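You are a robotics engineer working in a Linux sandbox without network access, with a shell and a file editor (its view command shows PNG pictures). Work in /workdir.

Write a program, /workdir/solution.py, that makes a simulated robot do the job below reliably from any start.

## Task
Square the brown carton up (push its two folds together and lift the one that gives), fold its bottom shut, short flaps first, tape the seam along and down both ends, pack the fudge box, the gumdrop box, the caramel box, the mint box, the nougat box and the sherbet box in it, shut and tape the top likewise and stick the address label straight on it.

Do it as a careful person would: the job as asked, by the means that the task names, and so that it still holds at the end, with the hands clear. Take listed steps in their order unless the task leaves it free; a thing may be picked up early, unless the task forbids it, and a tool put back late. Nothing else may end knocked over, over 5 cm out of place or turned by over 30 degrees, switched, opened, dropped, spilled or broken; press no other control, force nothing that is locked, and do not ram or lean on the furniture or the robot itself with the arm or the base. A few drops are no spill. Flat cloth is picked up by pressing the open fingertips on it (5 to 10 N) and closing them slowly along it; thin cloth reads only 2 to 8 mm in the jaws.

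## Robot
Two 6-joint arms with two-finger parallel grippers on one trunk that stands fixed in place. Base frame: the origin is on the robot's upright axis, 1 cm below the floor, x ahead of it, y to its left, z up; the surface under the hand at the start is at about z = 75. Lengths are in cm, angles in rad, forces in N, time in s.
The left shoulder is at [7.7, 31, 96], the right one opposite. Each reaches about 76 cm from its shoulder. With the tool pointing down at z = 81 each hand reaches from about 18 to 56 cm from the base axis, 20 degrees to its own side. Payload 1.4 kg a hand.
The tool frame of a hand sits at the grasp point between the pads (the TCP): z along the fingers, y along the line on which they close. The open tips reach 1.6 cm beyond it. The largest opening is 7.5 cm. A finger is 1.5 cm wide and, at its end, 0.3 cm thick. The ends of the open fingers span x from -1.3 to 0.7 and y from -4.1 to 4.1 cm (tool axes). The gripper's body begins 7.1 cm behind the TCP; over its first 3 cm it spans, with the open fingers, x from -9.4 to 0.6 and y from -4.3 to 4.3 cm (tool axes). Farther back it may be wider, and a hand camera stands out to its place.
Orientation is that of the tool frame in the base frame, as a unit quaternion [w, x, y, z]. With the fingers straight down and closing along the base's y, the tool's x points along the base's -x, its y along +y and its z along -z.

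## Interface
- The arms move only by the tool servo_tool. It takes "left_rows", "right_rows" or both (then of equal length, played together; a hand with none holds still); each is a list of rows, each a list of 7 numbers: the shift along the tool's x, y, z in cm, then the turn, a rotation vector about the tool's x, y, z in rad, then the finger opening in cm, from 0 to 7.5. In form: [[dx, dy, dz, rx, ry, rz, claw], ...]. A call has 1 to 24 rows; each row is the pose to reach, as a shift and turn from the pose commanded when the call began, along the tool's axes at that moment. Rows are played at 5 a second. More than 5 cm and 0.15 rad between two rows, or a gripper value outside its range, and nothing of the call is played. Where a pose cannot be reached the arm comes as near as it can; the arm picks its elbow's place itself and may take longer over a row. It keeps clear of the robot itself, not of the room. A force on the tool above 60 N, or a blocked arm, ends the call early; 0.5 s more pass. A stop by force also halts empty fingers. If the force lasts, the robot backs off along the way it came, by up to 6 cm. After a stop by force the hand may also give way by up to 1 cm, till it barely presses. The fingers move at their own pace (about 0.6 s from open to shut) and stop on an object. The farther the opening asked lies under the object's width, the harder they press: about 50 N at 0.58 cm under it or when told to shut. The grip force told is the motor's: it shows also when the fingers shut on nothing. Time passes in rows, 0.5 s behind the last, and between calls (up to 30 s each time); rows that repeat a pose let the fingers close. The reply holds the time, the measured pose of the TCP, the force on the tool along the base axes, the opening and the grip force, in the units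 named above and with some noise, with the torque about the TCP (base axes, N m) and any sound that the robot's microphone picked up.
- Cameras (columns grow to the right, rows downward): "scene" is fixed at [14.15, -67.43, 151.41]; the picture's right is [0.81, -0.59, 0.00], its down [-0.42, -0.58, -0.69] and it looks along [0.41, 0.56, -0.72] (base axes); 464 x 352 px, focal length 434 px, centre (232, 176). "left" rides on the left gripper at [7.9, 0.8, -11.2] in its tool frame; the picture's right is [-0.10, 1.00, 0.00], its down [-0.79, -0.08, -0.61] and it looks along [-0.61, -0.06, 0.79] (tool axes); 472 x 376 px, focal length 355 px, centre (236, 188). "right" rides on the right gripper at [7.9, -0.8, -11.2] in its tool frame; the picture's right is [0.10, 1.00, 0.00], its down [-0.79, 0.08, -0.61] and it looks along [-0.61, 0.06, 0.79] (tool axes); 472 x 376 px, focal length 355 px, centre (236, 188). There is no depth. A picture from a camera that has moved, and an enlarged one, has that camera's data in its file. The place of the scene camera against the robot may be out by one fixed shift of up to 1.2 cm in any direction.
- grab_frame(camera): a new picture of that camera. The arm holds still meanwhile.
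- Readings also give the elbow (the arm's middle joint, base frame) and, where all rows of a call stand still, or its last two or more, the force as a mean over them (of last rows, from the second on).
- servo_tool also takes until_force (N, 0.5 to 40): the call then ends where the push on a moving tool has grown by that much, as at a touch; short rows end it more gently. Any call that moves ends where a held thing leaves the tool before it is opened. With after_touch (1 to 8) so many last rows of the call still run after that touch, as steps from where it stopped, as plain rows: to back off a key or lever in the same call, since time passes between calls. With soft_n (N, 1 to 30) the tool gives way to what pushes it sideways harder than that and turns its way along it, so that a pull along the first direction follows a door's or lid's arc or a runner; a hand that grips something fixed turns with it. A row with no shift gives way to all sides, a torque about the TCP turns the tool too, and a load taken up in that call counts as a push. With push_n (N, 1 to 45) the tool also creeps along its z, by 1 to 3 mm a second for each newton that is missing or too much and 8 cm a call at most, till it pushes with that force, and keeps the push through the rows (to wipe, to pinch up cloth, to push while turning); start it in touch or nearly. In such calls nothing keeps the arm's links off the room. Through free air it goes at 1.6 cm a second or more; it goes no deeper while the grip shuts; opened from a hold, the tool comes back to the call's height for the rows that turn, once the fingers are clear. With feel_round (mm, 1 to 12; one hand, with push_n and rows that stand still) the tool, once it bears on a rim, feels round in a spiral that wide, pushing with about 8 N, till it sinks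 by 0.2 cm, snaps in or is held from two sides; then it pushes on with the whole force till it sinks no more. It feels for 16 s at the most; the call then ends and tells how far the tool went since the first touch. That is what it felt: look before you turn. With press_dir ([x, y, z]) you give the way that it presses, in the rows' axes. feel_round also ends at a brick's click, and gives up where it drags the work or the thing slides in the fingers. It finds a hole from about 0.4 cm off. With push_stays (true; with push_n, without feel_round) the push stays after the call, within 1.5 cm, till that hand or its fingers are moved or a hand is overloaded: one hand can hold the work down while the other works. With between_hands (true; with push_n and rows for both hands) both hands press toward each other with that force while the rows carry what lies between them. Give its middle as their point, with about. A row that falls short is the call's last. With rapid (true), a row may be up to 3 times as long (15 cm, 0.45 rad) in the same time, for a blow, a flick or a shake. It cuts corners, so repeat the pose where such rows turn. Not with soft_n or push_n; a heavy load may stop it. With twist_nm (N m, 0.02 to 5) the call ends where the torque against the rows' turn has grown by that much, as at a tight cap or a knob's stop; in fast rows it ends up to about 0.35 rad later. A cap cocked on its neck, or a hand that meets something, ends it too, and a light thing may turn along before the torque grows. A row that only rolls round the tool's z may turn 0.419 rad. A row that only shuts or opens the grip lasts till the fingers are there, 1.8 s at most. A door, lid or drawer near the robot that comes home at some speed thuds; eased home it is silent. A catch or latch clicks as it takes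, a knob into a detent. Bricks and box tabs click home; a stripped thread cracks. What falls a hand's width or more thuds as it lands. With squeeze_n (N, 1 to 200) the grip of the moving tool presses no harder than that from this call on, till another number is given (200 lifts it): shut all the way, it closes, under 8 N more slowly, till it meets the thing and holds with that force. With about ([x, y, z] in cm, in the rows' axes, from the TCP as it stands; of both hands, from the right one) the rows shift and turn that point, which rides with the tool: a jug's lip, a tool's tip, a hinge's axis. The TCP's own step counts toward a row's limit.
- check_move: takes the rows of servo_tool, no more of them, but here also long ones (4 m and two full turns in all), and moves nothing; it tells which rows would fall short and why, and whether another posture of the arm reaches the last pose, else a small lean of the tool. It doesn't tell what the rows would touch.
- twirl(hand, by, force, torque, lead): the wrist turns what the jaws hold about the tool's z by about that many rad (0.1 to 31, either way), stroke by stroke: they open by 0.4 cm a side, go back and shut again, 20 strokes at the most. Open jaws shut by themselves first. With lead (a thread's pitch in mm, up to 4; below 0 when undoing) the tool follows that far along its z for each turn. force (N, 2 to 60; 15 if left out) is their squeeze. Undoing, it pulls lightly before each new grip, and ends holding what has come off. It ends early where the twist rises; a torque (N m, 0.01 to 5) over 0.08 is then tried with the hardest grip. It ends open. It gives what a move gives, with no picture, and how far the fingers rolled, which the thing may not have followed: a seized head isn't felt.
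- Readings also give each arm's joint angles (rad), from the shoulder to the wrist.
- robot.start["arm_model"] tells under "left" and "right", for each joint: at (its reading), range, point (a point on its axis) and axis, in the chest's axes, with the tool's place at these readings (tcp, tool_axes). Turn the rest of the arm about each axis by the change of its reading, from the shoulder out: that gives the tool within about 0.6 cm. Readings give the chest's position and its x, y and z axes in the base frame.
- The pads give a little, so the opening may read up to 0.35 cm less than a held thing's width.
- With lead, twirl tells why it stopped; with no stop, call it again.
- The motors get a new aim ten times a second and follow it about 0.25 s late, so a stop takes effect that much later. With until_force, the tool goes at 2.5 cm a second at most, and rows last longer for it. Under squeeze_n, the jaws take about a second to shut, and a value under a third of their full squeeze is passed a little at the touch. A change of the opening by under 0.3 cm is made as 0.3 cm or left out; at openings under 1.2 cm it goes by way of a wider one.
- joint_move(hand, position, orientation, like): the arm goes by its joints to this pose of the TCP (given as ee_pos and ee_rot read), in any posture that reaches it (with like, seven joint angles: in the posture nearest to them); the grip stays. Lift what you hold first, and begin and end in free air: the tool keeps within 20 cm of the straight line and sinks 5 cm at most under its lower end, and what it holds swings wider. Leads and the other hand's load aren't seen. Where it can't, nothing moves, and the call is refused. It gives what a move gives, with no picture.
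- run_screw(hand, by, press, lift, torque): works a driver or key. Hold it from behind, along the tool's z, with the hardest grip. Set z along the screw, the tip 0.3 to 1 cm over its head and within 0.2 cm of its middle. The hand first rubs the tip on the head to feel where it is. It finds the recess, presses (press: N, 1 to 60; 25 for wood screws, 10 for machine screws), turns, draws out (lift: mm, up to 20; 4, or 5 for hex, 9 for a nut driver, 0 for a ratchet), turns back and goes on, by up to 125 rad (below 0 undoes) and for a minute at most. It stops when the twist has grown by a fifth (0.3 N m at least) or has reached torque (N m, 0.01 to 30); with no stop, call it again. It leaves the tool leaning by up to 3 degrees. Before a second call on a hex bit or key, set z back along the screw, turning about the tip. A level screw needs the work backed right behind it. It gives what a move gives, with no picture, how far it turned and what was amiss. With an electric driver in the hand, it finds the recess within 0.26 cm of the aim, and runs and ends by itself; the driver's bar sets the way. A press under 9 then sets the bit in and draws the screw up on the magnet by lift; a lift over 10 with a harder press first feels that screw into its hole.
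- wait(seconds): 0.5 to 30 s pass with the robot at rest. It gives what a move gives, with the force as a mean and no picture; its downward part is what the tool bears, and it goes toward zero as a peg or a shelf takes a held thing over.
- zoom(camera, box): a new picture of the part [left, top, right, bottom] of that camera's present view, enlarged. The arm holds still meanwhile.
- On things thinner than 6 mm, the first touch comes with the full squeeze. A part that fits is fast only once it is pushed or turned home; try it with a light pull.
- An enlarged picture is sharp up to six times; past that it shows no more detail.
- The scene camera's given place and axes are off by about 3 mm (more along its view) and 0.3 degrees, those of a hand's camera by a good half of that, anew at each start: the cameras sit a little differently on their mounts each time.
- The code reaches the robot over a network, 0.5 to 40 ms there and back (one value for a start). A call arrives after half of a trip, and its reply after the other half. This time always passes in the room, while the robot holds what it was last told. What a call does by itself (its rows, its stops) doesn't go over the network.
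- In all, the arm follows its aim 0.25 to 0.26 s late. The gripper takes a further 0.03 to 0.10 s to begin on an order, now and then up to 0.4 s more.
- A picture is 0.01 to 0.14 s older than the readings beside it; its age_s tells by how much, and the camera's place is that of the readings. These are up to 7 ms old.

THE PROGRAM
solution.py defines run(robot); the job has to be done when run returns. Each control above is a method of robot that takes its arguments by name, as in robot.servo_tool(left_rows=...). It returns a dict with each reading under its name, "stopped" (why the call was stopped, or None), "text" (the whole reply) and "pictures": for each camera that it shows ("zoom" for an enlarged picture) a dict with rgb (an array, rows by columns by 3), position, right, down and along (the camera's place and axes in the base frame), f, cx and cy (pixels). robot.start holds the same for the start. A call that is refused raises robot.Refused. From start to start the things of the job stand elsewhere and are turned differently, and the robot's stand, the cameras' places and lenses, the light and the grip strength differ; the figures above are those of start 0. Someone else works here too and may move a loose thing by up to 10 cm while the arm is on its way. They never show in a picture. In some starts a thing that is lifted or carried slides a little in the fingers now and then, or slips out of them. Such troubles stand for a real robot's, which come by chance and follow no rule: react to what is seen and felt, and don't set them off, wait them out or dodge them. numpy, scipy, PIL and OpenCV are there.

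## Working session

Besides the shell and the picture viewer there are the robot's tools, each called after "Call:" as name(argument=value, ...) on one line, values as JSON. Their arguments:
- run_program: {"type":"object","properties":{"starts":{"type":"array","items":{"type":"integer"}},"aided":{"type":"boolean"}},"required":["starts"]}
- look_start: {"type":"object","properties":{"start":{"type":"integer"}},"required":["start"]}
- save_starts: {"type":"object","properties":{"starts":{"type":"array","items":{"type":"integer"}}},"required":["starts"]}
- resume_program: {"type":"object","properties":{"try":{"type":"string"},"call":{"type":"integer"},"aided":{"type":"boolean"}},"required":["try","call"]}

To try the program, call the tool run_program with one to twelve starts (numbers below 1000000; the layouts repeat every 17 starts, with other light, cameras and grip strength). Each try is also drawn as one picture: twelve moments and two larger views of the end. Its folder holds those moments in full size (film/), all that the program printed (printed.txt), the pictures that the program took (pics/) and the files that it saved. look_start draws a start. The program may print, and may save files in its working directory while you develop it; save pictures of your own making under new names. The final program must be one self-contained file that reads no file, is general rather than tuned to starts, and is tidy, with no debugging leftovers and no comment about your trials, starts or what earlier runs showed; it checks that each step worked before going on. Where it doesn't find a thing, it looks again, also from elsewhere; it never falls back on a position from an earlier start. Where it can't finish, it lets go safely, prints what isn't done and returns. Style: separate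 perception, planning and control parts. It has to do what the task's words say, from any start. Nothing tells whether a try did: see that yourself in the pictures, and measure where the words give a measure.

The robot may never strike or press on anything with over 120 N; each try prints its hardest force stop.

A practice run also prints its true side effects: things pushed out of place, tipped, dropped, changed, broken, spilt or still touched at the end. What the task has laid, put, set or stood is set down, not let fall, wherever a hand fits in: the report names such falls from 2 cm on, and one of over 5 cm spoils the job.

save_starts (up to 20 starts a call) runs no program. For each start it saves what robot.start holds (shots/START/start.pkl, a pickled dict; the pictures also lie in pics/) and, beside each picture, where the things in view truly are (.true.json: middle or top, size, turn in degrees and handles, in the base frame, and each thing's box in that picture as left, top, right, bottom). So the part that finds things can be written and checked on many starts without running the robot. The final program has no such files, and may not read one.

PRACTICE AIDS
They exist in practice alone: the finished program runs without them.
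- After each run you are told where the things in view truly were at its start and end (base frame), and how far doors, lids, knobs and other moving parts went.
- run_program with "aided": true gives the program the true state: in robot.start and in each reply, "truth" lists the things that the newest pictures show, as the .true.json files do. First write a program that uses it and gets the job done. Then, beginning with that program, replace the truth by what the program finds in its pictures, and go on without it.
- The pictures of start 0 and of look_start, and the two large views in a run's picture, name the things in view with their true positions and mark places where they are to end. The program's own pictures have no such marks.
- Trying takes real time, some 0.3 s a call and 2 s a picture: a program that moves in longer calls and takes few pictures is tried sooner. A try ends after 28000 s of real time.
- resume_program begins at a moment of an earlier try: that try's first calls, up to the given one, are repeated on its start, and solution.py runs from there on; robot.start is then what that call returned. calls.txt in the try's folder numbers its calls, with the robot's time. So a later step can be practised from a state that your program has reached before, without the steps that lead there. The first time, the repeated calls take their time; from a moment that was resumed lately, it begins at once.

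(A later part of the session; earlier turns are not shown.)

```bash
cd /workdir && cat src/f_planning.py && sed -n 1,250p src/g_plans.py
```

```text
# =============================================================================================
# Planning: postures and routes that keep clear of things
# =============================================================================================

ATTITUDES = pose(axes=Rotation.random(24000, random_state=1).as_matrix())
ATTITUDES = ATTITUDES[ATTITUDES[:, 2, 2] < 0.1]         # the fingers never need to point up


@dataclass(frozen=True)
class Room:
    """What an arm has to keep clear of. Only the fingers may touch what is `grasped`."""
    table: float
    blocks: tuple = ()
    grasped: tuple = ()
    balls: tuple = ()

    def plus(self, blocks=(), grasped=(), spare=0.):
        grown = tuple(Block(block.frame, block.half + spare) for block in blocks)
        return replace(self, blocks=self.blocks + grown, grasped=self.grasped + tuple(grasped))

    def clearances(self, middles, radii):
        """For each ball."""
        distance = np.minimum.reduce([middles[..., 2] - self.table, PEDESTAL.distance(middles) - 1.8, TRUNK.distance(middles)])
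        for block in self.blocks:
            distance = np.minimum(distance, block.distance(middles))
        unfingered = np.s_[..., :-2 * len(FINGER_BALLS)]
        for block in self.grasped:
            distance[unfingered] = np.minimum(distance, block.distance(middles))[unfingered]
        return np.minimum(distance - radii, (self.apart(middles, radii) - 2.5) / 2 if self.balls else np.inf)

    def apart(self, middles, radii):
        """For each ball, how far it is from the other arm."""
        return (cdist(middles.reshape(-1, 3), self.balls[0]) - self.balls[1]).min(-1).reshape(middles.shape[:-1]) - radii


def rate_paths(arm, paths, rooms, gap, touching=2, load=None):
    """Comfort of each path of tool poses: its joint margin, or less where it passes close to a thing.

    `rooms` is one room, or one for each pose. The last `touching` balls of the fingers may touch.
    """
    joints, margins = arm.solve(paths)
    comfort = np.minimum(margins.min(-1), 0.35)
    comfort[np.abs(np.diff(joints, axis=-2, prepend=joints[:, :1])).max((-1, -2)) > 2] = -1
    for index in range(paths.shape[1]):
        room = rooms[index] if isinstance(rooms, list) else rooms
        alive = comfort > 0
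        if not alive.any():
            break
        clearances = room.clearances(*arm.balls(joints[alive, index], gap, load))[:, :-touching or None]
        comfort[alive] = np.minimum(comfort[alive], 0.15 + 0.2 * clearances.min(-1))
    return np.where(comfort > 0, comfort, -np.inf)


def best_of(comfort, what):
    if not np.isfinite(comfort).any():
        raise NoWay(f'there is no way to {what}')
    return int(np.argmax(comfort))


def plan_route(arm, start, goal, room, gap, load):
    """Joint postures from start to goal that keep 3 cm clear, less only near ends that are closer."""
    ends = np.array([start, goal])
    end_places = place_of(arm.tool(ends))
    end_clearances = room.clearances(*arm.balls(ends, gap, load))

    def slack(corners):
        parts = (1 - np.cos(np.linspace(0, np.pi, 22)))[:, None] / 2
        joints = corners[:, :-1, None] + parts * np.diff(corners, axis=1)[:, :, None]
        tool, (shoulder, _, _, root, _) = arm.chain(joints)
        away = norm(place_of(tool)[..., None, :] - end_places)
        wanted = np.minimum(3, (end_clearances - 0.3 + 0.2 * away[..., None]).min(-2))
        wanted = np.minimum(wanted, 1 + 0.2 * away.min(-1, keepdims=True))
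        ahead = ((root - shoulder) * unit(shoulder - place_of(arm.base))).sum(-1) - 6
        return np.minimum((room.clearances(*arm.balls(joints, gap, load)) - wanted).min(-1), ahead).min((1, 2))

    dice = np.random.default_rng(0)
    best = np.linspace(start, goal, 4)
    best_slack = slack(best[None])[0]
    for attempt, spread in enumerate(np.linspace(0.15, 1, 24)):
        if best_slack >= 0:
            break
        if attempt % 3 == 2:
            middles = best[1:3] + dice.normal(0, 0.1, (40, 2, 6))
        else:
            parts = dice.uniform([[0], [0.6]], [[0.4], [1]], (40, 2, 1))
            lift = dice.uniform(0, 1.5 * spread, (40, 1, 1)) * [0, -0.6, -0.4, 0.3, 0, 0]
            middles = start + parts * (goal - start) + lift + dice.normal(0, 0.4 * spread, (40, 2, 6))
        middles = np.clip(middles, JOINT_RANGE[0] + [0.5, 0.6, 0.5, 0.1, 0.1, 0.1], JOINT_RANGE[1] - [0.5, *[0.1] * 5])
        corners = np.concatenate([np.tile(start, (40, 1, 1)), middles, np.tile(goal, (40, 1, 1))], 1)
        slacks = slack(corners)
        index = np.argmax(100 * np.minimum(slacks, 0) - norm(np.diff(corners, axis=1)).sum(1))
        if slacks[index] > best_slack:
            best, best_slack = corners[index], slacks[index]
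    if best_slack < -1:
        raise Trouble('no clear route for the arm')
    return np.vstack([np.linspace(first, second, int(np.abs(second - first).max() / 0.01) + 2)
                      for first, second in zip(best, best[1:])])


def viewpoints(hand, arm, target, distances, room, steepness=45):
    """Postures from which the hand's camera looks past the fingertips at the target."""
    camera = hand_camera(hand)
    sight = ATTITUDES[:, :3, :3] @ camera[:3, :3] @ unit([0, -0.2, 1])
    steep = sight[:, 2] < -sin(steepness)
    ranges = np.random.default_rng(0).uniform(*distances, (steep.sum(), 1))
    tools = pose(target - sight[steep] * ranges, ATTITUDES[steep, :3, :3]) @ pose(-place_of(camera))
    joints, margins = arm.solve(tools)
    joints = joints[(margins > 0.12) & (np.abs(joints[:, 0]) < 1.3) & (joints[:, 1] > -0.3)]
    return joints[room.clearances(*arm.balls(joints, OPEN)).min(-1) > 3.5]


def spread_out(choices, start):
    """One posture from each set, all as unlike as can be, in an order that is short to travel."""
    chosen = [start]
    for joints in choices:
        if len(joints):
            chosen.append(joints[norm((joints[:, None] - chosen) * [1, 1, 1, 1, 1, 0.5]).min(1).argmax()])
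    tour, left = chosen[:1], chosen[1:]
    while left:
        tour.append(left.pop(int(np.argmin(norm(left - tour[-1])))))
    return tour[1:]


def room_of(place, *without):
    return Room(place.table, tuple(block for thing in place.things(*without) for block in thing.blocks()))


def plan_stroke(arm, points, rooms, pointing, gap=0., steadiness=3.):
    """Poses that lead the fingertip through the points, each clear of its room, with little turning."""
    attitudes = ATTITUDES[ATTITUDES[:, :3, 2] @ unit(pointing) > 0.1]
    stages = []
    for point, room in zip(points, rooms):
        joints, margins = arm.solve(fingertip_at(point, attitudes))
        index = np.flatnonzero(margins > 0.04)
        clearance = room.clearances(*arm.balls(joints[index], gap))[:, :-2].min(-1, initial=0.8)
        index, clearance = index[clearance > -0.8], clearance[clearance > -0.8]
        if not len(index):
            raise Trouble('the fingertip cannot get to where it has to push')
        worth = 4 * np.minimum(margins[index], 0.3) + 2 * clearance + 4 * np.minimum(clearance, 0) + 0.7 * attitudes[index, :3, 2] @ unit(pointing)
        best = np.argsort(-worth)[:900]
        stages.append((joints[index[best]], worth[best]))
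    total, steps = stages[0][1], []
    for (before, _), (after, worth) in zip(stages, stages[1:]):
        options = total[:, None] - steadiness * cdist(before, after, 'sqeuclidean')
        total = options.max(0) + worth
        steps.append(options.argmax(0))
    picks = [total.argmax()]
    for step in steps[::-1]:
        picks.append(step[picks[-1]])
    return arm.tool(np.array([joints[pick] for (joints, _), pick in zip(stages, picks[::-1])]))


def plan_touch(arm, frames, rooms, force, quality=tip_grip, least=0.):
    """Poses in which a shut fingertip rides with the frames and can exert the force at their origin.

    The force is given in the frames' axes; the touch has at least the given quality.
    """
    worth = quality(ATTITUDES, force)
    paths = np.array(frames) @ fingertip_at(np.zeros(3), ATTITUDES[worth > least])[:, None]
    comfort = rate_paths(arm, paths, rooms, 0, 4)
    alive = np.isfinite(comfort)
    aims = arm.straining(paths[alive], (frames[0][:3, :3] @ force, FINGERTIP))
    strain = joint_margin(aims).min(1) + 0.05
    if isinstance(rooms, Room) and rooms.balls:
        strain = np.minimum(strain, 0.1 * rooms.apart(*arm.balls(aims[:, 0], 0)).min(1) - 0.1)
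    comfort[alive] = np.where(strain > 0, np.minimum(comfort[alive], strain), -np.inf)
    return paths[best_of(comfort + (np.minimum(worth, 0.1) + 0.1 * worth)[worth > least], 'put a fingertip there')]


def plan_hold(arm, point, room, force, height, least=0.):
    """The pose in which a shut fingertip presses down on the point, after it has come down from the height."""
    return plan_touch(arm, [pose(point), pose(point + height * UP)], room, -force * UP, least=least)[0]


# =============================================================================================
# Planning: where to work, and how to take hold of each thing
# =============================================================================================

def from_above(tools, height):
    """Paths that come straight down to the tool poses."""
    return np.stack([shift(z=height) @ tools, tools], -3)


HANGING_GRASP = shift(10, 0, -0.8) @ rot_y(165) @ rot_z(180)      # the tool in the gun's frame, turned so that the gun can hang


def plan_gun_grasp(arm, room, gun, *goals):
    """The plain grasp from above, pitched as little as reaches the gun and its goals, and the pose that takes it.

    If need be the hand comes askew, and the closing fingers turn the gun.
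    """
    pitch, skew = grid(np.arange(5, 51, 5), np.arange(-30, 31, 10))
    grasps = shift(10, 0, -0.8) @ rot_y(180 - pitch)
    picks = gun.own_frame @ shift(10) @ rot_z(skew) @ shift(-10) @ grasps
    comfort = np.min([rate_paths(arm, from_above(tools, 11), room, OPEN)
                      for tools in (picks, *(goal.own_frame @ grasps for goal in goals))], 0)
    index = best_of(comfort - 0.008 * pitch - 0.03 * np.abs(skew), 'take hold of the tape gun')
    return grasps[index], picks[index]


def gun_load(grasp):
    return np.c_[apply(inverse(grasp), Gun.BALLS[:, :3]), Gun.BALLS[:, 3]]


def gun_on_seam(carton, along, up, dip):
    """The gun's pose with its roller at this place in the seam's plane; at a dip of 90 it hangs plumb."""
    return carton.frame @ shift(along, 0, up) @ rot_x(90) @ rot_z(-dip) @ pose(-Gun.ROLLER)


TAB = 5.7                           # how far the tape goes down each end
FIRST_DIP, LAST_DIP = 98, 46


def rate_work_spots(arms, place, upright):
    """Where the carton stands on the table and the gun can go along all of its seam, and the merit of each spot.

    The seam points just past the left shoulder, so that the left arm can reach along the gun's far side.
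    """
    shoulder = place_of(arms['left'].base)
    x, y, past = grid(np.arange(40, 53, 1), np.arange(-20, 15, 1.5), [1, 3, 5, 8])
    yaw = bearing([x - shoulder[0], y - shoulder[1]]) + past
    spots = Carton(x, y, place.table, yaw, place.carton.scale, corner=90, L=-16 * upright, lying=False, other_end_shut=upright)
    wall, grasp = spots.end + Gun.ROLLER_RADIUS, HANGING_GRASP
    stations = ((wall + 4, -TAB, FIRST_DIP), (wall + 2, 3, FIRST_DIP), (0, 3, 75), (-wall, 3, LAST_DIP), (-wall, 1 - TAB, LAST_DIP + 1))
    paths = np.stack([gun_on_seam(spots, along, spots.top + up, dip) @ grasp for along, up, dip in stations], 1)
    room = room_of(place, place.carton, place.gun, *place.boxes.values())
    ground = spots.patch((-12.5, 12.5), (-9, 9))
    return spots, (rate_paths(arms['right'], paths, room, 2.2, 0, gun_load(grasp)) - 0.02 * np.abs(past - 5)
                   + 0.06 * np.minimum(place.inside_edges(ground).min(1), 1.5)
                   + 0.04 * np.minimum(distance_to([place.label, place.board], ground).min(1), 8))


def plan_closing_spot(arms, place, upright):
    """Where one end of the carton is folded shut and taped, within good reach of both hands."""
    spots, merit = rate_work_spots(arms, place, upright)
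    return spots.moved_to(spots.frame[best_of(merit - 0.004 * np.hypot(spots.x - 42, spots.y + 7), 'tape the carton on the table')])


def plan_packing_spot(arms, place):
    """Near enough for the left hand to reach down into the carton."""
    spots, merit = rate_work_spots(arms, place, True)
    reach = norm((spots.place - place_of(arms['left'].base))[:, :2])
    return spots.moved_to(spots.frame[best_of(merit - 0.08 * np.maximum(reach, 45), 'pack the carton on the table')])


def plan_gun_rest(arm, place, spot):
    """Where the gun can lie out of the way, turned so that either grasp reaches it."""
    x, y, yaw = grid(np.arange(12, 42, 2), np.arange(-76, -44, 2), np.arange(0, 80, 6))
    guns = replace(place.gun, x=x, y=y, yaw=yaw)
    room = room_of(place, place.gun)
    comfort = np.minimum(*(rate_paths(arm, from_above(guns.own_frame @ grasp, 11), room, OPEN)
                           for grasp in (HANGING_GRASP, plan_gun_grasp(arm, room, place.gun)[0])))
    ground = np.concatenate([guns.patch((0, 13), (-1, 1)), guns.patch((14, 31), (-4.5, 7.5))], 1)
    merit = (comfort + 0.1 * np.minimum(place.inside_edges(guns.patch((11, 27), (-2, 5))).min(1), 5)
             + 0.1 * np.minimum(distance_to(place.things(place.gun), ground).min(1), 4)
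             + 0.015 * np.minimum(norm(ground - spot.point(14, 0, 0)).min(1), 22)
             - 0.004 * norm(guns.point(15, 0, 0) - place.gun.point(15, 0, 0)))
    return guns.moved_to(guns.frame[best_of(merit, 'lay the tape gun down within reach')])


def plan_squaring_spot(place, spot):
    """Where to slide the flat carton, with room at both folds for a finger."""
    carton = place.carton
    x, y, yaw = grid(np.arange(38, 52, 1.5), np.arange(-22, 12, 2), np.arange(-100, -74, 5))
    ways = [replace(carton, x=carton.x + part * (x - carton.x), y=carton.y + part * (y - carton.y),
                    yaw=carton.yaw + part * (yaw - carton.yaw)) for part in (0.2, 0.5, 0.8, 1)]
    fixed, goals = [place.label, place.gun, place.board], ways[-1]
    space = [distance_to(fixed, way.patch((-21, 21), (-14, 14))).min(1) for way in ways]
    merit = (np.minimum(np.min(space, 0), 2) + np.minimum(space[-1], 4)
             + np.minimum(distance_to(fixed, goals.point(22, 0, 1.5)), 7)
             + np.minimum(place.inside_edges(goals.patch((-21, 4), (-14, 14))).min(1), 0)
             - 0.1 * np.hypot(x - spot.x + 1, y - spot.y) - 0.05 * np.abs(yaw + 87))
    return goals.moved_to(goals.frame[merit.argmax()])


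def plan_rolling_spot(place, spot):
    """Where the carton comes to lie when it has been drawn back and rolled away from the robot."""
    x, y, yaw = grid(np.arange(38, 56), np.arange(-10, 11, 2), np.arange(-85, -29, 5))
    goals = replace(spot, x=x, y=y, yaw=yaw, lying=True, other_end_shut=True)
    ground = goals.patch((-12.5, 12.5), (-26, 9.5))
    space = np.min([distance_to([place.label, place.board], ground).min(1), PEDESTAL.distance(ground + 9 * UP).min(1),
                    place.inside_edges(goals.patch((-11, 11), (-9.5, -9))).min(1)], 0)
    merit = np.minimum(space, 2.5) - 0.03 * np.abs(yaw - spot.yaw + 18) - 0.1 * np.hypot(x - spot.x - 2, y - spot.y - 7)
    return goals.moved_to(goals.frame[merit.argmax()])


def fold_touch(carton, hand, pitch, corner=0., up=0., out=0.):
    """A fingertip at the lying carton's left fold, or at its right one as that swings up to `corner`."""
    half = (carton.length + carton.width * cos(carton.corner)) / 2
    along = -half - CARD - out if hand == 'left' else carton.length - half + carton.width * cos(corner) + 2 * CARD + out
    height = up + (hand == 'right') * carton.width * sin(corner)
    lean = np.maximum(28, 0.75 * (corner - 40)) if hand == 'left' else 15 + np.clip(0.1 * (corner - 20), 0, 7)
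    return fingertip_at(carton.point(along, 0, height), carton.frame @ rot_y(-lean) @ rot_z(90) @ rot_y(180 - pitch))


def fold_clasp(carton, hand, pitch, up=0., out=0.):
    """The open hand with its outer finger's pad at a fold of the flat carton, and the other finger above it."""
    side = SIDE[hand]
    outer = carton.frame @ shift(side * ((carton.length + carton.width) / 2 + CARD + out), 0, up) @ rot_y(side * 20)
    return outer @ shift(-side * OPEN / 2) @ rot_z(90) @ rot_y(180 - pitch) @ pose(-FINGERTIP)


STRADDLE_GAP = 5.2


def fold_straddle(carton, pitch, corner, up, gap, out=0.):
    """The open fingers astride the raised right fold, with the inner one's tip over the upper wall.

    At the straddling gap the outer one's tip is at the right wall.
    """
    lean, slope = 38, np.clip(corner, 52, 104)
    fold = carton.length / 2 + carton.width * (cos(corner) - cos(carton.corner) / 2) + CARD
    along = fold - (STRADDLE_GAP * sin(lean) - up) * cos(slope) / sin(slope) - STRADDLE_GAP * cos(lean)
    inner = carton.frame @ shift(along + out, 0, carton.width * sin(corner) + 2 * CARD + up)
    return inner @ rot_y(lean - 20 * ramp(corner, 104, 136)) @ shift(gap / 2) @ rot_z(90) @ rot_y(180 - pitch) @ pose(-FINGERTIP)


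def plan_fold_pitch(arm, poses, room, gap, liked=15):
    """The forward pitch at which a hand keeps its fold within reach; `poses` gives its poses for a pitch."""
    pitches = np.arange(-25, 51, 5)
    comfort = rate_paths(arm, np.stack(poses(pitches), 1), room, gap)
    return pitches[best_of(comfort - 0.003 * np.abs(pitches - liked), 'reach the carton\'s fold')]


def flap_pinch(carton, name, along, slant, flip, depth, angle=None):
    """The tool with its pads on both faces of a flap, the fingers slanting along its crease."""
    return carton.flap_frame(name, angle) @ shift(along, 0, carton.flap - depth) @ rot_y(180 - slant) @ rot_z(flip)


PINCH_GAP = 4.5


def plan_pinch(arm, name, states, room, middling=0.004):
    """Poses of a pinch that holds a flap through states of the carton; the first and last are clear of it.

    A state is a pair: a motion of the whole carton, and the carton that it is applied to.
    """
    half = states[0][1].span(name) / 2 - 2.5
    along, slant, flip, depth = grid(np.linspace(-half, half, 9), np.arange(-80, 81, 8), [0, 180], [1.2, 2.2])
    pinches = [motion @ flap_pinch(carton, name, along, slant, flip, depth) for motion, carton in states]
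    rooms = []
    for motion, carton in states:
        blocks = [Block(motion @ block.frame, block.half) for block in carton.blocks()]
        flap = blocks.pop(4 + FLAPS.index(name))
        rooms.append(room.plus(blocks, [flap]))
    comfort, ends = rate_paths(arm, np.stack(pinches, 1), rooms, 0, 0), []
    for end in (0, -1):
        (motion, carton), flap = states[end], rooms[end].grasped[-1]
        below = (pinches[end][:, :3, :3] @ FINGER_BALLS[:, :3].T).swapaxes(1, 2) @ -flap.frame[:3, 2] + FINGER_BALLS[:, 3]
        ends.append(motion @ flap_pinch(carton, name, along, slant, flip, -1.2 - below.max(1)))
        comfort = np.minimum(comfort, rate_paths(arm, np.stack([ends[-1], pinches[end]], 1), rooms[end], PINCH_GAP, 0) + 0.05)
    best = best_of(comfort - middling * np.abs(along) - 0.001 * np.abs(slant) + 0.06 * depth, 'pinch the flap')
    return np.array([tools[best] for tools in (ends[0], *pinches, ends[1])])


def folding(carton, name, angle):
    """States of the carton while one flap is folded to the angle."""
    return [(np.eye(4), replace(carton, **{name: now})) for now in np.linspace(getattr(carton, name), angle, 5)]


def standing_up(lying, goal, bend):
    """States of a lying carton that is lifted by its upper flap, set on an edge, and tipped upright at the goal."""
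    upright, half_width = replace(lying, lying=False), lying.width / 2 + CARD
    first = lying.frame @ shift(y=lying.flap / 2 - lying.rim / 2)
    last = goal.frame @ shift(y=-half_width)
    states = [(np.eye(4), replace(lying, F=-bend))]
    for tilt, part, lift in ((75, 0, 1), (60, 0.15, 2.5), (50, 0.6, 2.5), (43, 1, 2), (43, 1, -0.2), (30, 1, -0.2),
                             (15, 1, -0.1), (0, 1, 0)):
        tipped = rot_x(tilt) @ shift(y=half_width)
        swing = min(0, apply(tipped, [0, half_width, lying.rim])[1])
        motion = blend(first, last, part) @ shift(0, -swing, lift) @ tipped
        states.append((motion @ inverse(upright.frame), replace(upright, F=-bend * tilt / 90)))
    return states


def plan_slide(arm, hand, carton, goal, room, squeeze):
    """Poses in which a gripping fingertip on a long wall takes the standing carton along; the first and last are clear of it.

    The left hand has the far wall, the right one the near wall.
    """
    ways = [carton.moved_to(blend(carton.frame, goal.frame, part)) for part in (0, 0, 0.5, 1, 1)]
    frames = [way.frame @ shift(0, -SIDE[hand] * (carton.width / 2 + CARD + out), carton.rim - 3.5)
              for way, out in zip(ways, (3, 0, 0, 0, 3))]
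    return plan_touch(arm, frames, [room.plus(way.blocks()) for way in ways], vec(0, SIDE[hand] * squeeze, 0))


def plan_roll(arm, hand, carton, goal, room, squeeze):
    """Poses of the fingertip on this hand's end wall; the first and last are clear of it.

    The carton is tilted onto its far edge, drawn back, and laid over that edge at the goal. The left
    fingertip grips and turns with it until it is past its balance; the right one is a smooth pivot.
    """
    first, last = carton.frame @ shift(y=carton.width / 2 + CARD), goal.frame @ shift(y=-carton.top / 2)
    most, quality = (60, tip_grip) if hand == 'left' else (0, tip_glide)
    frames, rooms = [], []
    for tilt, part, out in [(0, 0, 3), (0, 0, 0.6), (10, 0, 0.6), *((tilt, 1, 0.6) for tilt in (10, 28, 44, 60, 75, 90)), (90, 1, 3)]:
        lift = np.interp(tilt, (10, 28, 60, 90), (0, 1, 1, -0.6))
        motion = blend(first, last, part) @ shift(z=lift) @ rot_x(-tilt) @ inverse(first)
        frames.append(motion @ carton.frame @ shift(SIDE[hand] * (carton.end + out), -4, 14) @ rot_x(max(0, tilt - most)))
        rooms.append(room.plus(Block(motion @ block.frame, block.half) for block in carton.blocks()))
    return plan_touch(arm, frames, rooms, -SIDE[hand] * squeeze * X, quality)


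def box_grasps(box, along, pitch, flip, roll=0, skew=0):
    """Tool poses in the box's frame, with the fingertips just over the table and the pads about `along` the box."""
    up = max(0.2, box.size[2] - 3.2) + 0.9 * np.abs(sin(pitch)) + 4 * np.abs(sin(roll))
    tip = shift(along, 0, up) @ rot_z(flip + skew) @ shift(-1.2 * sin(pitch)) @ rot_x(roll) @ rot_y(180 + pitch)
    return tip @ pose(-FINGERTIP)


def box_load(box, in_tool):
    """Balls that cover a box whose frame has this pose in the tool's."""
    radius = box.size[2] / 2
    return np.c_[apply(in_tool, rectangle(*np.abs(box.size[:2] - 2 * radius)) + radius * UP), np.full(4, radius + 0.3)]


def rate_picks(arm, box, room, neat):
    """The grasps that can be had, as tool poses in the box's frame, and the comfort of each."""
    along, pitch, flip = grid(np.linspace(-1, 1, 7) * (box.size[0] / 2 - 1.7), np.arange(-78, 79, 6), [0, 180])
    roll, skew = grid([0], [0, -6, 6]) if neat else grid([0, -9, 9, -18, 18], [0, -7, 7, -14, 14, -21, 21])
    grasps = box_grasps(box, along[:, None], pitch[:, None], flip[:, None], roll, skew)
    fits = ((np.abs(along)[:, None] + box.size[1] / 2 * np.abs(sin(skew)) < box.size[0] / 2 - 1.6)
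            & (box.size[1] + np.abs(sin(skew)) + 1.2 < OPEN * cos(skew) * cos(roll))
            & (OPEN * np.abs(sin(roll)) + 1.1 < box.size[2]))
```

```bash
cd /workdir && sed -n 250,474p src/g_plans.py
```

```text
            & (OPEN * np.abs(sin(roll)) + 1.1 < box.size[2]))
    comfort = np.full(fits.shape, -np.inf)
    comfort[fits] = rate_paths(arm, from_above(box.frame @ grasps[fits], 5), room.plus(grasped=box.blocks()), OPEN, 0)
    comfort -= 0.022 * np.abs(roll) + 0.001 * skew ** 2
    usable = np.flatnonzero(np.isfinite(comfort).any(1))
    return grasps[usable, comfort[usable].argmax(1)], (comfort.max(1) - 0.03 * along ** 2 - 0.001 * np.abs(pitch))[usable]


def rate_hands(arms, box, place, room):
    """How easily each hand takes the box. The right one can only pass it on, by way of the flat carton's top."""
    relay = place.carton.lying and box.table < place.table + CARD
    return {hand: rate_picks(arms[hand], box, room, False)[1].max(initial=-1) - 0.25 * (hand == 'right') for hand in HANDS[:1 + relay]}


def plan_transfer(arm, box, goals, merits, room, goal_room, release, neat):
    """The index of the best goal frame, and the poses at which to take the box and to set it down there."""
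    grasps, comfort = rate_picks(arm, box, room, neat)
    puts = goals[:, None] @ grasps
    ease = rate_paths(arm, from_above(puts.reshape(-1, 4, 4), 5), goal_room, release, 0).reshape(puts.shape[:2])
    goal, grasp = np.unravel_index(best_of(ease + merits[:, None] + comfort, 'move the box'), ease.shape)
    return goal, box.frame @ grasps[grasp], puts[goal, grasp]


def busy_ground(*areas):
    """Points that cover the areas, each given as a carton and limits in its frame."""
    return np.vstack([carton.patch(along, across) for carton, along, across in areas])


def free_spots(arm, box, place, busy, room):
    """Frames that are clear of the busy ground, and where the hand can take the box again in this room; with their merits.

    Best are those that allow the pitches needed for packing, and then the outermost, as they leave space for more boxes.
    """
    x, y, turn = grid(np.arange(20, 66, 1.5), np.arange(14, 66, 1.5), np.arange(-90, 90, 22.5))
    boxes = replace(box, x=x, y=y, table=place.table, yaw=bearing([x - 6, y - 30]) + turn)
    space = distance_to(place.things(box), boxes.patch((-4, 4), (-4, 4), 4)).min(1)
    apart, inside, reach = cdist(boxes.place, busy).min(1) - 4.5, place.inside_edges(boxes.place), np.hypot(x - 6, y - 30)
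    merit = (0.08 * np.minimum(space, 2) + 0.005 * np.minimum(apart, 22) + 0.03 * np.minimum(inside, 5)
             - 0.015 * np.abs(reach - np.clip(reach, 27, 47)) - 0.4 * sin(turn) ** 2)
    free = np.flatnonzero((space > 0.7) & (apart > 0) & (inside > 3.5))
    picks = boxes.frame[free, None] @ box_grasps(box, 0, *grid([-18, -36, 6, -48], [0, 180]))
    possible = rate_paths(arm, from_above(picks.reshape(-1, 4, 4), 5), room, OPEN, 0).reshape(-1, 4, 2).max(2) > 0.1
    merit[free] += 0.2 * possible[:, :2].sum(1)
    free = free[possible.any(1)]
    best = free[np.argsort(-merit[free])[:200:1 + (len(free) > 100)]]
    return np.concatenate([boxes.frame[best], boxes.frame[best] @ rot_z(180)]), np.tile(merit[best], 2)


def handover_spots(box, carton):
    """Frames on the flat carton where the left hand can take the box over, and the merit of each."""
    along, across, turn = grid([-15, -10, -5], [-5, 0, 5], np.arange(-180, 180, 22.5))
    x, y, top = carton.point(along, across, 3 * CARD).T
    boxes = replace(box, x=x, y=y, table=top, yaw=bearing([x - 6, y - 30]) + turn)
    return boxes.frame, -0.3 * sin(turn) ** 2 - 0.01 * np.hypot(x - 6, y - 30)


def pushed(box, side, end, far):
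    """A box after a push on the side that faces against `side`, and the frame of the spot that is touched.

    Pushed in the middle, it slides; pushed near one end, it turns about the other.
    """
    depth, breadth = np.roll(box.size[:2] / 2, side // 90)
    pivot = box.frame @ rot_z(side) @ shift(y=-end * (breadth + 1))
    motion = pivot @ (rot_z(-end * np.degrees(far / 2 / breadth)) if end else shift(far))
    return box.moved_to(motion @ inverse(pivot) @ box.frame), motion @ shift(-depth - 0.5, 2 * end * breadth, max(1, box.size[2] - 1.6))


def awkwardness(box, shoulder):
    """A box is easiest to grip at mid reach, away from the robot's pedestal, and if it points at the shoulder."""
    away = [box.x - shoulder[0], box.y - shoulder[1]]
    return np.abs(np.hypot(*away) - 40) + np.maximum(0, 32 - box.x) + 8 * np.abs(sin(box.yaw - bearing(away)))


def plan_nudge(arms, box, place):
    """A push that makes a box easier to grip: the hand, the box afterwards, and the poses of the fingertip.

    The first pose is above the box, and so is the last.
    """
    room, options = room_of(place, box), []
    for side, end, far in itertools.product((0, 90, 180, 270), (-1, 0, 1), (3, 5, 7.5)):
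        if end and side % 180 == 0:
            continue
        stages = [pushed(box, side, end, part * far) for part in (0, 0.5, 1)]
        goal = stages[-1][0]
        ground = np.vstack([stage.patch(*np.outer(box.size[:2], (-0.5, 0.5))) for stage, _ in stages[1:]])
        if distance_to(place.things(box), ground).min() > 0.8 and place.inside_edges(goal.place) > 4:
            awkward = awkwardness(goal, place_of(arms['left'].base))
            options.append((max(rate_hands(arms, goal, place, room).values()) - 0.02 * awkward, stages))
    for _, stages in sorted(options, key=lambda option: -option[0]):
        (_, first), _, (goal, last) = stages
        stages = [(box, first @ shift(-1.5, 0, 4.5)), (box, first @ shift(-1.5)), *stages, (goal, last @ shift(-1.5, 0, 4.5))]
        for hand in HANDS:
            with contextlib.suppress(NoWay):
                return hand, goal, plan_touch(arms[hand], [frame for _, frame in stages],
                                              [room.plus(stage.blocks()) for stage, _ in stages], 0.5 * X, tip_lead)
    raise NoWay('there is no way to push the box within reach')


def plan_drag(arms, box, place):
    """A fingertip on a box's top draws it to a handier place: the hand, the box afterwards, and the fingertip's poses.

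    The first pose is above the box, and so is the last.
    """
    room, shoulder, limits = room_of(place, box), place_of(arms['left'].base), np.outer(box.size[:2], (-0.5, 0.5))
    heading, far = grid(np.arange(0, 360, 10), np.arange(3, 28, 3))
    stages = [replace(box, x=box.x + part * far * cos(heading), y=box.y + part * far * sin(heading)) for part in np.linspace(0, 1, 9)]
    first, *spaces = (distance_to(place.things(box), stage.patch(*limits)).min(1) for stage in stages)
    gain = awkwardness(box, shoulder) - awkwardness(stages[-1], shoulder)
    usable = np.flatnonzero((np.min(spaces, 0) > np.minimum(first, 1.2)) & (gain > 2))
    for index in usable[np.argsort(-(gain + 2 * np.minimum(spaces[-1], 3))[usable])]:
        way = [box.moved_to(stage.frame[index]) for stage in stages[::2]]
        tops = [pose(stage.point(0, 0, box.size[2])) for stage in way]
        frames, rooms = [shift(z=4) @ tops[0], *tops, shift(z=4) @ tops[-1]], [room.plus(stage.blocks()) for stage in (box, *way, way[-1])]
        for hand in HANDS:
            with contextlib.suppress(NoWay):
                return hand, way[-1], plan_touch(arms[hand], frames, rooms, -UP)
    raise NoWay('there is no way to draw the box nearer')


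def plan_flap_push(arm, hand, name, states, rooms, across=0.):
    """Poses in which a shut fingertip hovers before a short flap, and then has it in each later state of the carton."""
    frames = [states[0].flap_frame(name, getattr(states[0], name) - 22)] + [state.flap_frame(name) for state in states[1:]]
    points = [apply(frame, [0, -0.35, 6.6]) + states[0].way(0, across, 0) for frame in frames]
    return plan_stroke(arm, points, [room.plus(state.blocks()) for room, state in zip(rooms, states)],
                       states[0].way(-0.5 * SIDE[hand], 0, -1))


def plan_flap_press(arm, hand, carton, name, room):
    """Poses in which a gripping fingertip takes a creased flap down; the first and last are clear of it."""
    now = getattr(carton, name)
    stations = [(now - 12, 11), (now - 13, 7.3), *np.linspace((now - 3, 7), (90, 6.6), 5), (45, 11)]
    points = np.array([apply(carton.flap_frame(name, angle), [0, -CARD / 2, out]) for angle, out in stations])
    grip = np.minimum(*(tip_grip(ATTITUDES, carton.flap_frame(name, angle)[:3, 1]) for angle in (now, 80)))
    index, along = grid(np.flatnonzero(grip > 0.03), [0, 3, 6, 8.5] if hand == 'left' else [3, 6, 8.5])
    paths = fingertip_at(points + carton.way(SIDE[hand] * along, 0, 0)[:, None], ATTITUDES[index, None])
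    comfort = rate_paths(arm, paths, room.plus(carton.blocks(name + 'LR')), 0, 4)
    plumb = -ATTITUDES[index, 2, 2]
    return paths[best_of(comfort + np.minimum(grip[index], 0.2) + 0.5 * plumb - 0.02 * along, 'press the flap down')]


def plan_far_hold(arm, carton, room):
    """A fingertip on the shut far flap that leaves way for the near one, as close to the middle as is comfortable."""
    room = room.plus(carton.blocks()).plus(carton.sweep('N'), spare=1.2)
    alongs, holds, merits = (-1, -3, -5, -7, -9), {}, np.full(5, -np.inf)
    for index, along in enumerate(alongs):
        with contextlib.suppress(NoWay):
            holds[index] = hold = plan_hold(arm, carton.point(along, 4.2, carton.top), room, 15, 7)
            merits[index] = rate_paths(arm, hold[None, None], room, 0, 4)[0] + min(tip_grip(hold, -UP), 0.25) + 0.03 * along
    return holds[best_of(merits, 'hold the far flap down')]


def plan_seam_hold(arm, carton, room):
    """The open fingers with one tip on each shut long flap, near the left end."""
    along, pitch, skew, flip = grid([-6, -7.5, -9], np.arange(0, 51, 5), [0, -10, 10, -20, 20], [0, 180])
    tools = fingertip_at(carton.point(along, 0, carton.top), carton.frame @ rot_z(skew) @ rot_y(180 - pitch) @ rot_z(flip))
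    comfort = rate_paths(arm, from_above(tools, 7), room, OPEN)
    return tools[best_of(comfort - 0.003 * np.abs(pitch - 25) - 0.004 * np.abs(skew), 'hold the flaps down')]


def packing_place(carton, box):
    """The next box as it is to lie, in the carton's frame.

    The right end takes two stacks of two, and the two lowest boxes go before them. The left end stays
    empty, so that its flap can be pushed far in.
    """
    count, (length, width, _) = len(carton.contents), box.size
    side = (1, -1, -1, 1, 1, -1)[count]
    right_end = carton.length / 2 - 0.5
    if count in (1, 3):
        right_end -= carton.contents[0].size[0] + (1.5 if side > 0 else 0.9)
    packed = replace(box, x=right_end - length / 2, y=side * (width / 2 + 0.6), table=2 * CARD, yaw=0)
    if count < 4:
        return packed
    under = carton.contents[1 - side]
    return replace(packed, x=packed.x - 0.4, y=under.y, table=under.table + under.size[2])


def plan_entry(arm, carton, put, drop, room, gap):
    """Poses that lead from above the open flaps down to `drop` over the pose at which a box is set down."""
    local = inverse(carton.frame) @ shift(z=drop) @ put
    along, across, pitch = grid(np.arange(-1, 5) - local[0, 3], [0.5, 0.8], np.arange(-15, 41, 5))
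    rise = carton.rim + carton.flap + 4.5 - local[2, 3]
    paths = np.stack([carton.frame @ pose(place_of(local) + part * vec(along, -across * local[1, 3], rise))
                      @ rot_y(-pitch * part ** 2) @ pose(axes=local[:3, :3]) for part in np.linspace(1, 0, 7)], 1)
    comfort = rate_paths(arm, paths, room, gap, 0) + rate_paths(arm, paths[:, :-2], room, 0)
    return paths[best_of(comfort - 0.002 * np.abs(pitch), 'get into the carton')]


LABEL_FREE = 9.5        # how much of the label sticks out of the fingers
LABEL_PIN = 4.4         # from its middle to where it is pressed on first


def label_pinch(face, tilt, slant, flip):
    """The tool with a label's end between its pads, bent up by the tilt."""
    tip = fingertip_at(vec(0, -1.6 * sin(slant), 0), rot_z(slant) @ rot_y(90) @ rot_z(90 + flip))
    return face @ shift(Label.LENGTH / 2 - LABEL_FREE) @ rot_y(tilt) @ tip


def peeling(label, pinch, heights):
    """The pinch at these heights over a label, whose far end stays in place until it hangs free."""
    ahead = LABEL_FREE - np.sqrt(LABEL_FREE ** 2 - np.minimum(heights, 0.65 * LABEL_FREE) ** 2)
    return pose(label.way(ahead, 0, heights)) @ pinch


def plan_labelling(arms, place):
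    """The label as it is to lie beside the seam, the right hand's pinch at the feeder and there, and the left one's pin."""
    label, carton = place.label, place.carton
    tilt, slant, flip, turn, half = grid([20, 25, 30, 35], np.arange(-60, 61, 7.5), [0, 180], [0, 180], [-1, 1])
    x, y, _ = carton.point(0, half * 0.24 * carton.width, 0).T
    goals = Label(x, y, place.table, carton.yaw + turn, height=carton.top)
    picks, puts = label_pinch(label.face, tilt, slant, flip), label_pinch(goals.face, tilt, slant, flip)
    paths = [np.stack([pose(lying.way(along, 0, up)) @ pinch for along, up in ((-4.5, 0), (0, 0), (2, 8), (-4, 5))], 1)
             for lying, pinch in ((label, picks), (goals, shift(z=0.8) @ puts))]
    rooms = room_of(place, label).plus(label.blocks()[:1]), room_of(place)
    comfort = np.minimum(*(rate_paths(arms['right'], path, room, 0) for path, room in zip(paths, rooms)))
    merit = np.minimum(comfort, 0.15) - 0.006 * tilt - 0.002 * np.abs(slant)
    while True:
        best = best_of(merit, 'bring the label onto the carton')
        room = replace(room_of(place), balls=arms['right'].swept(paths[1][best, :2], 2))
        with contextlib.suppress(NoWay):
            pin = plan_hold(arms['left'], apply(goals.face[best], LABEL_PIN * X), room, 8, 4)
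            return goals.moved_to(goals.frame[best]), picks[best], puts[best], pin
        merit[best] = -np.inf
```

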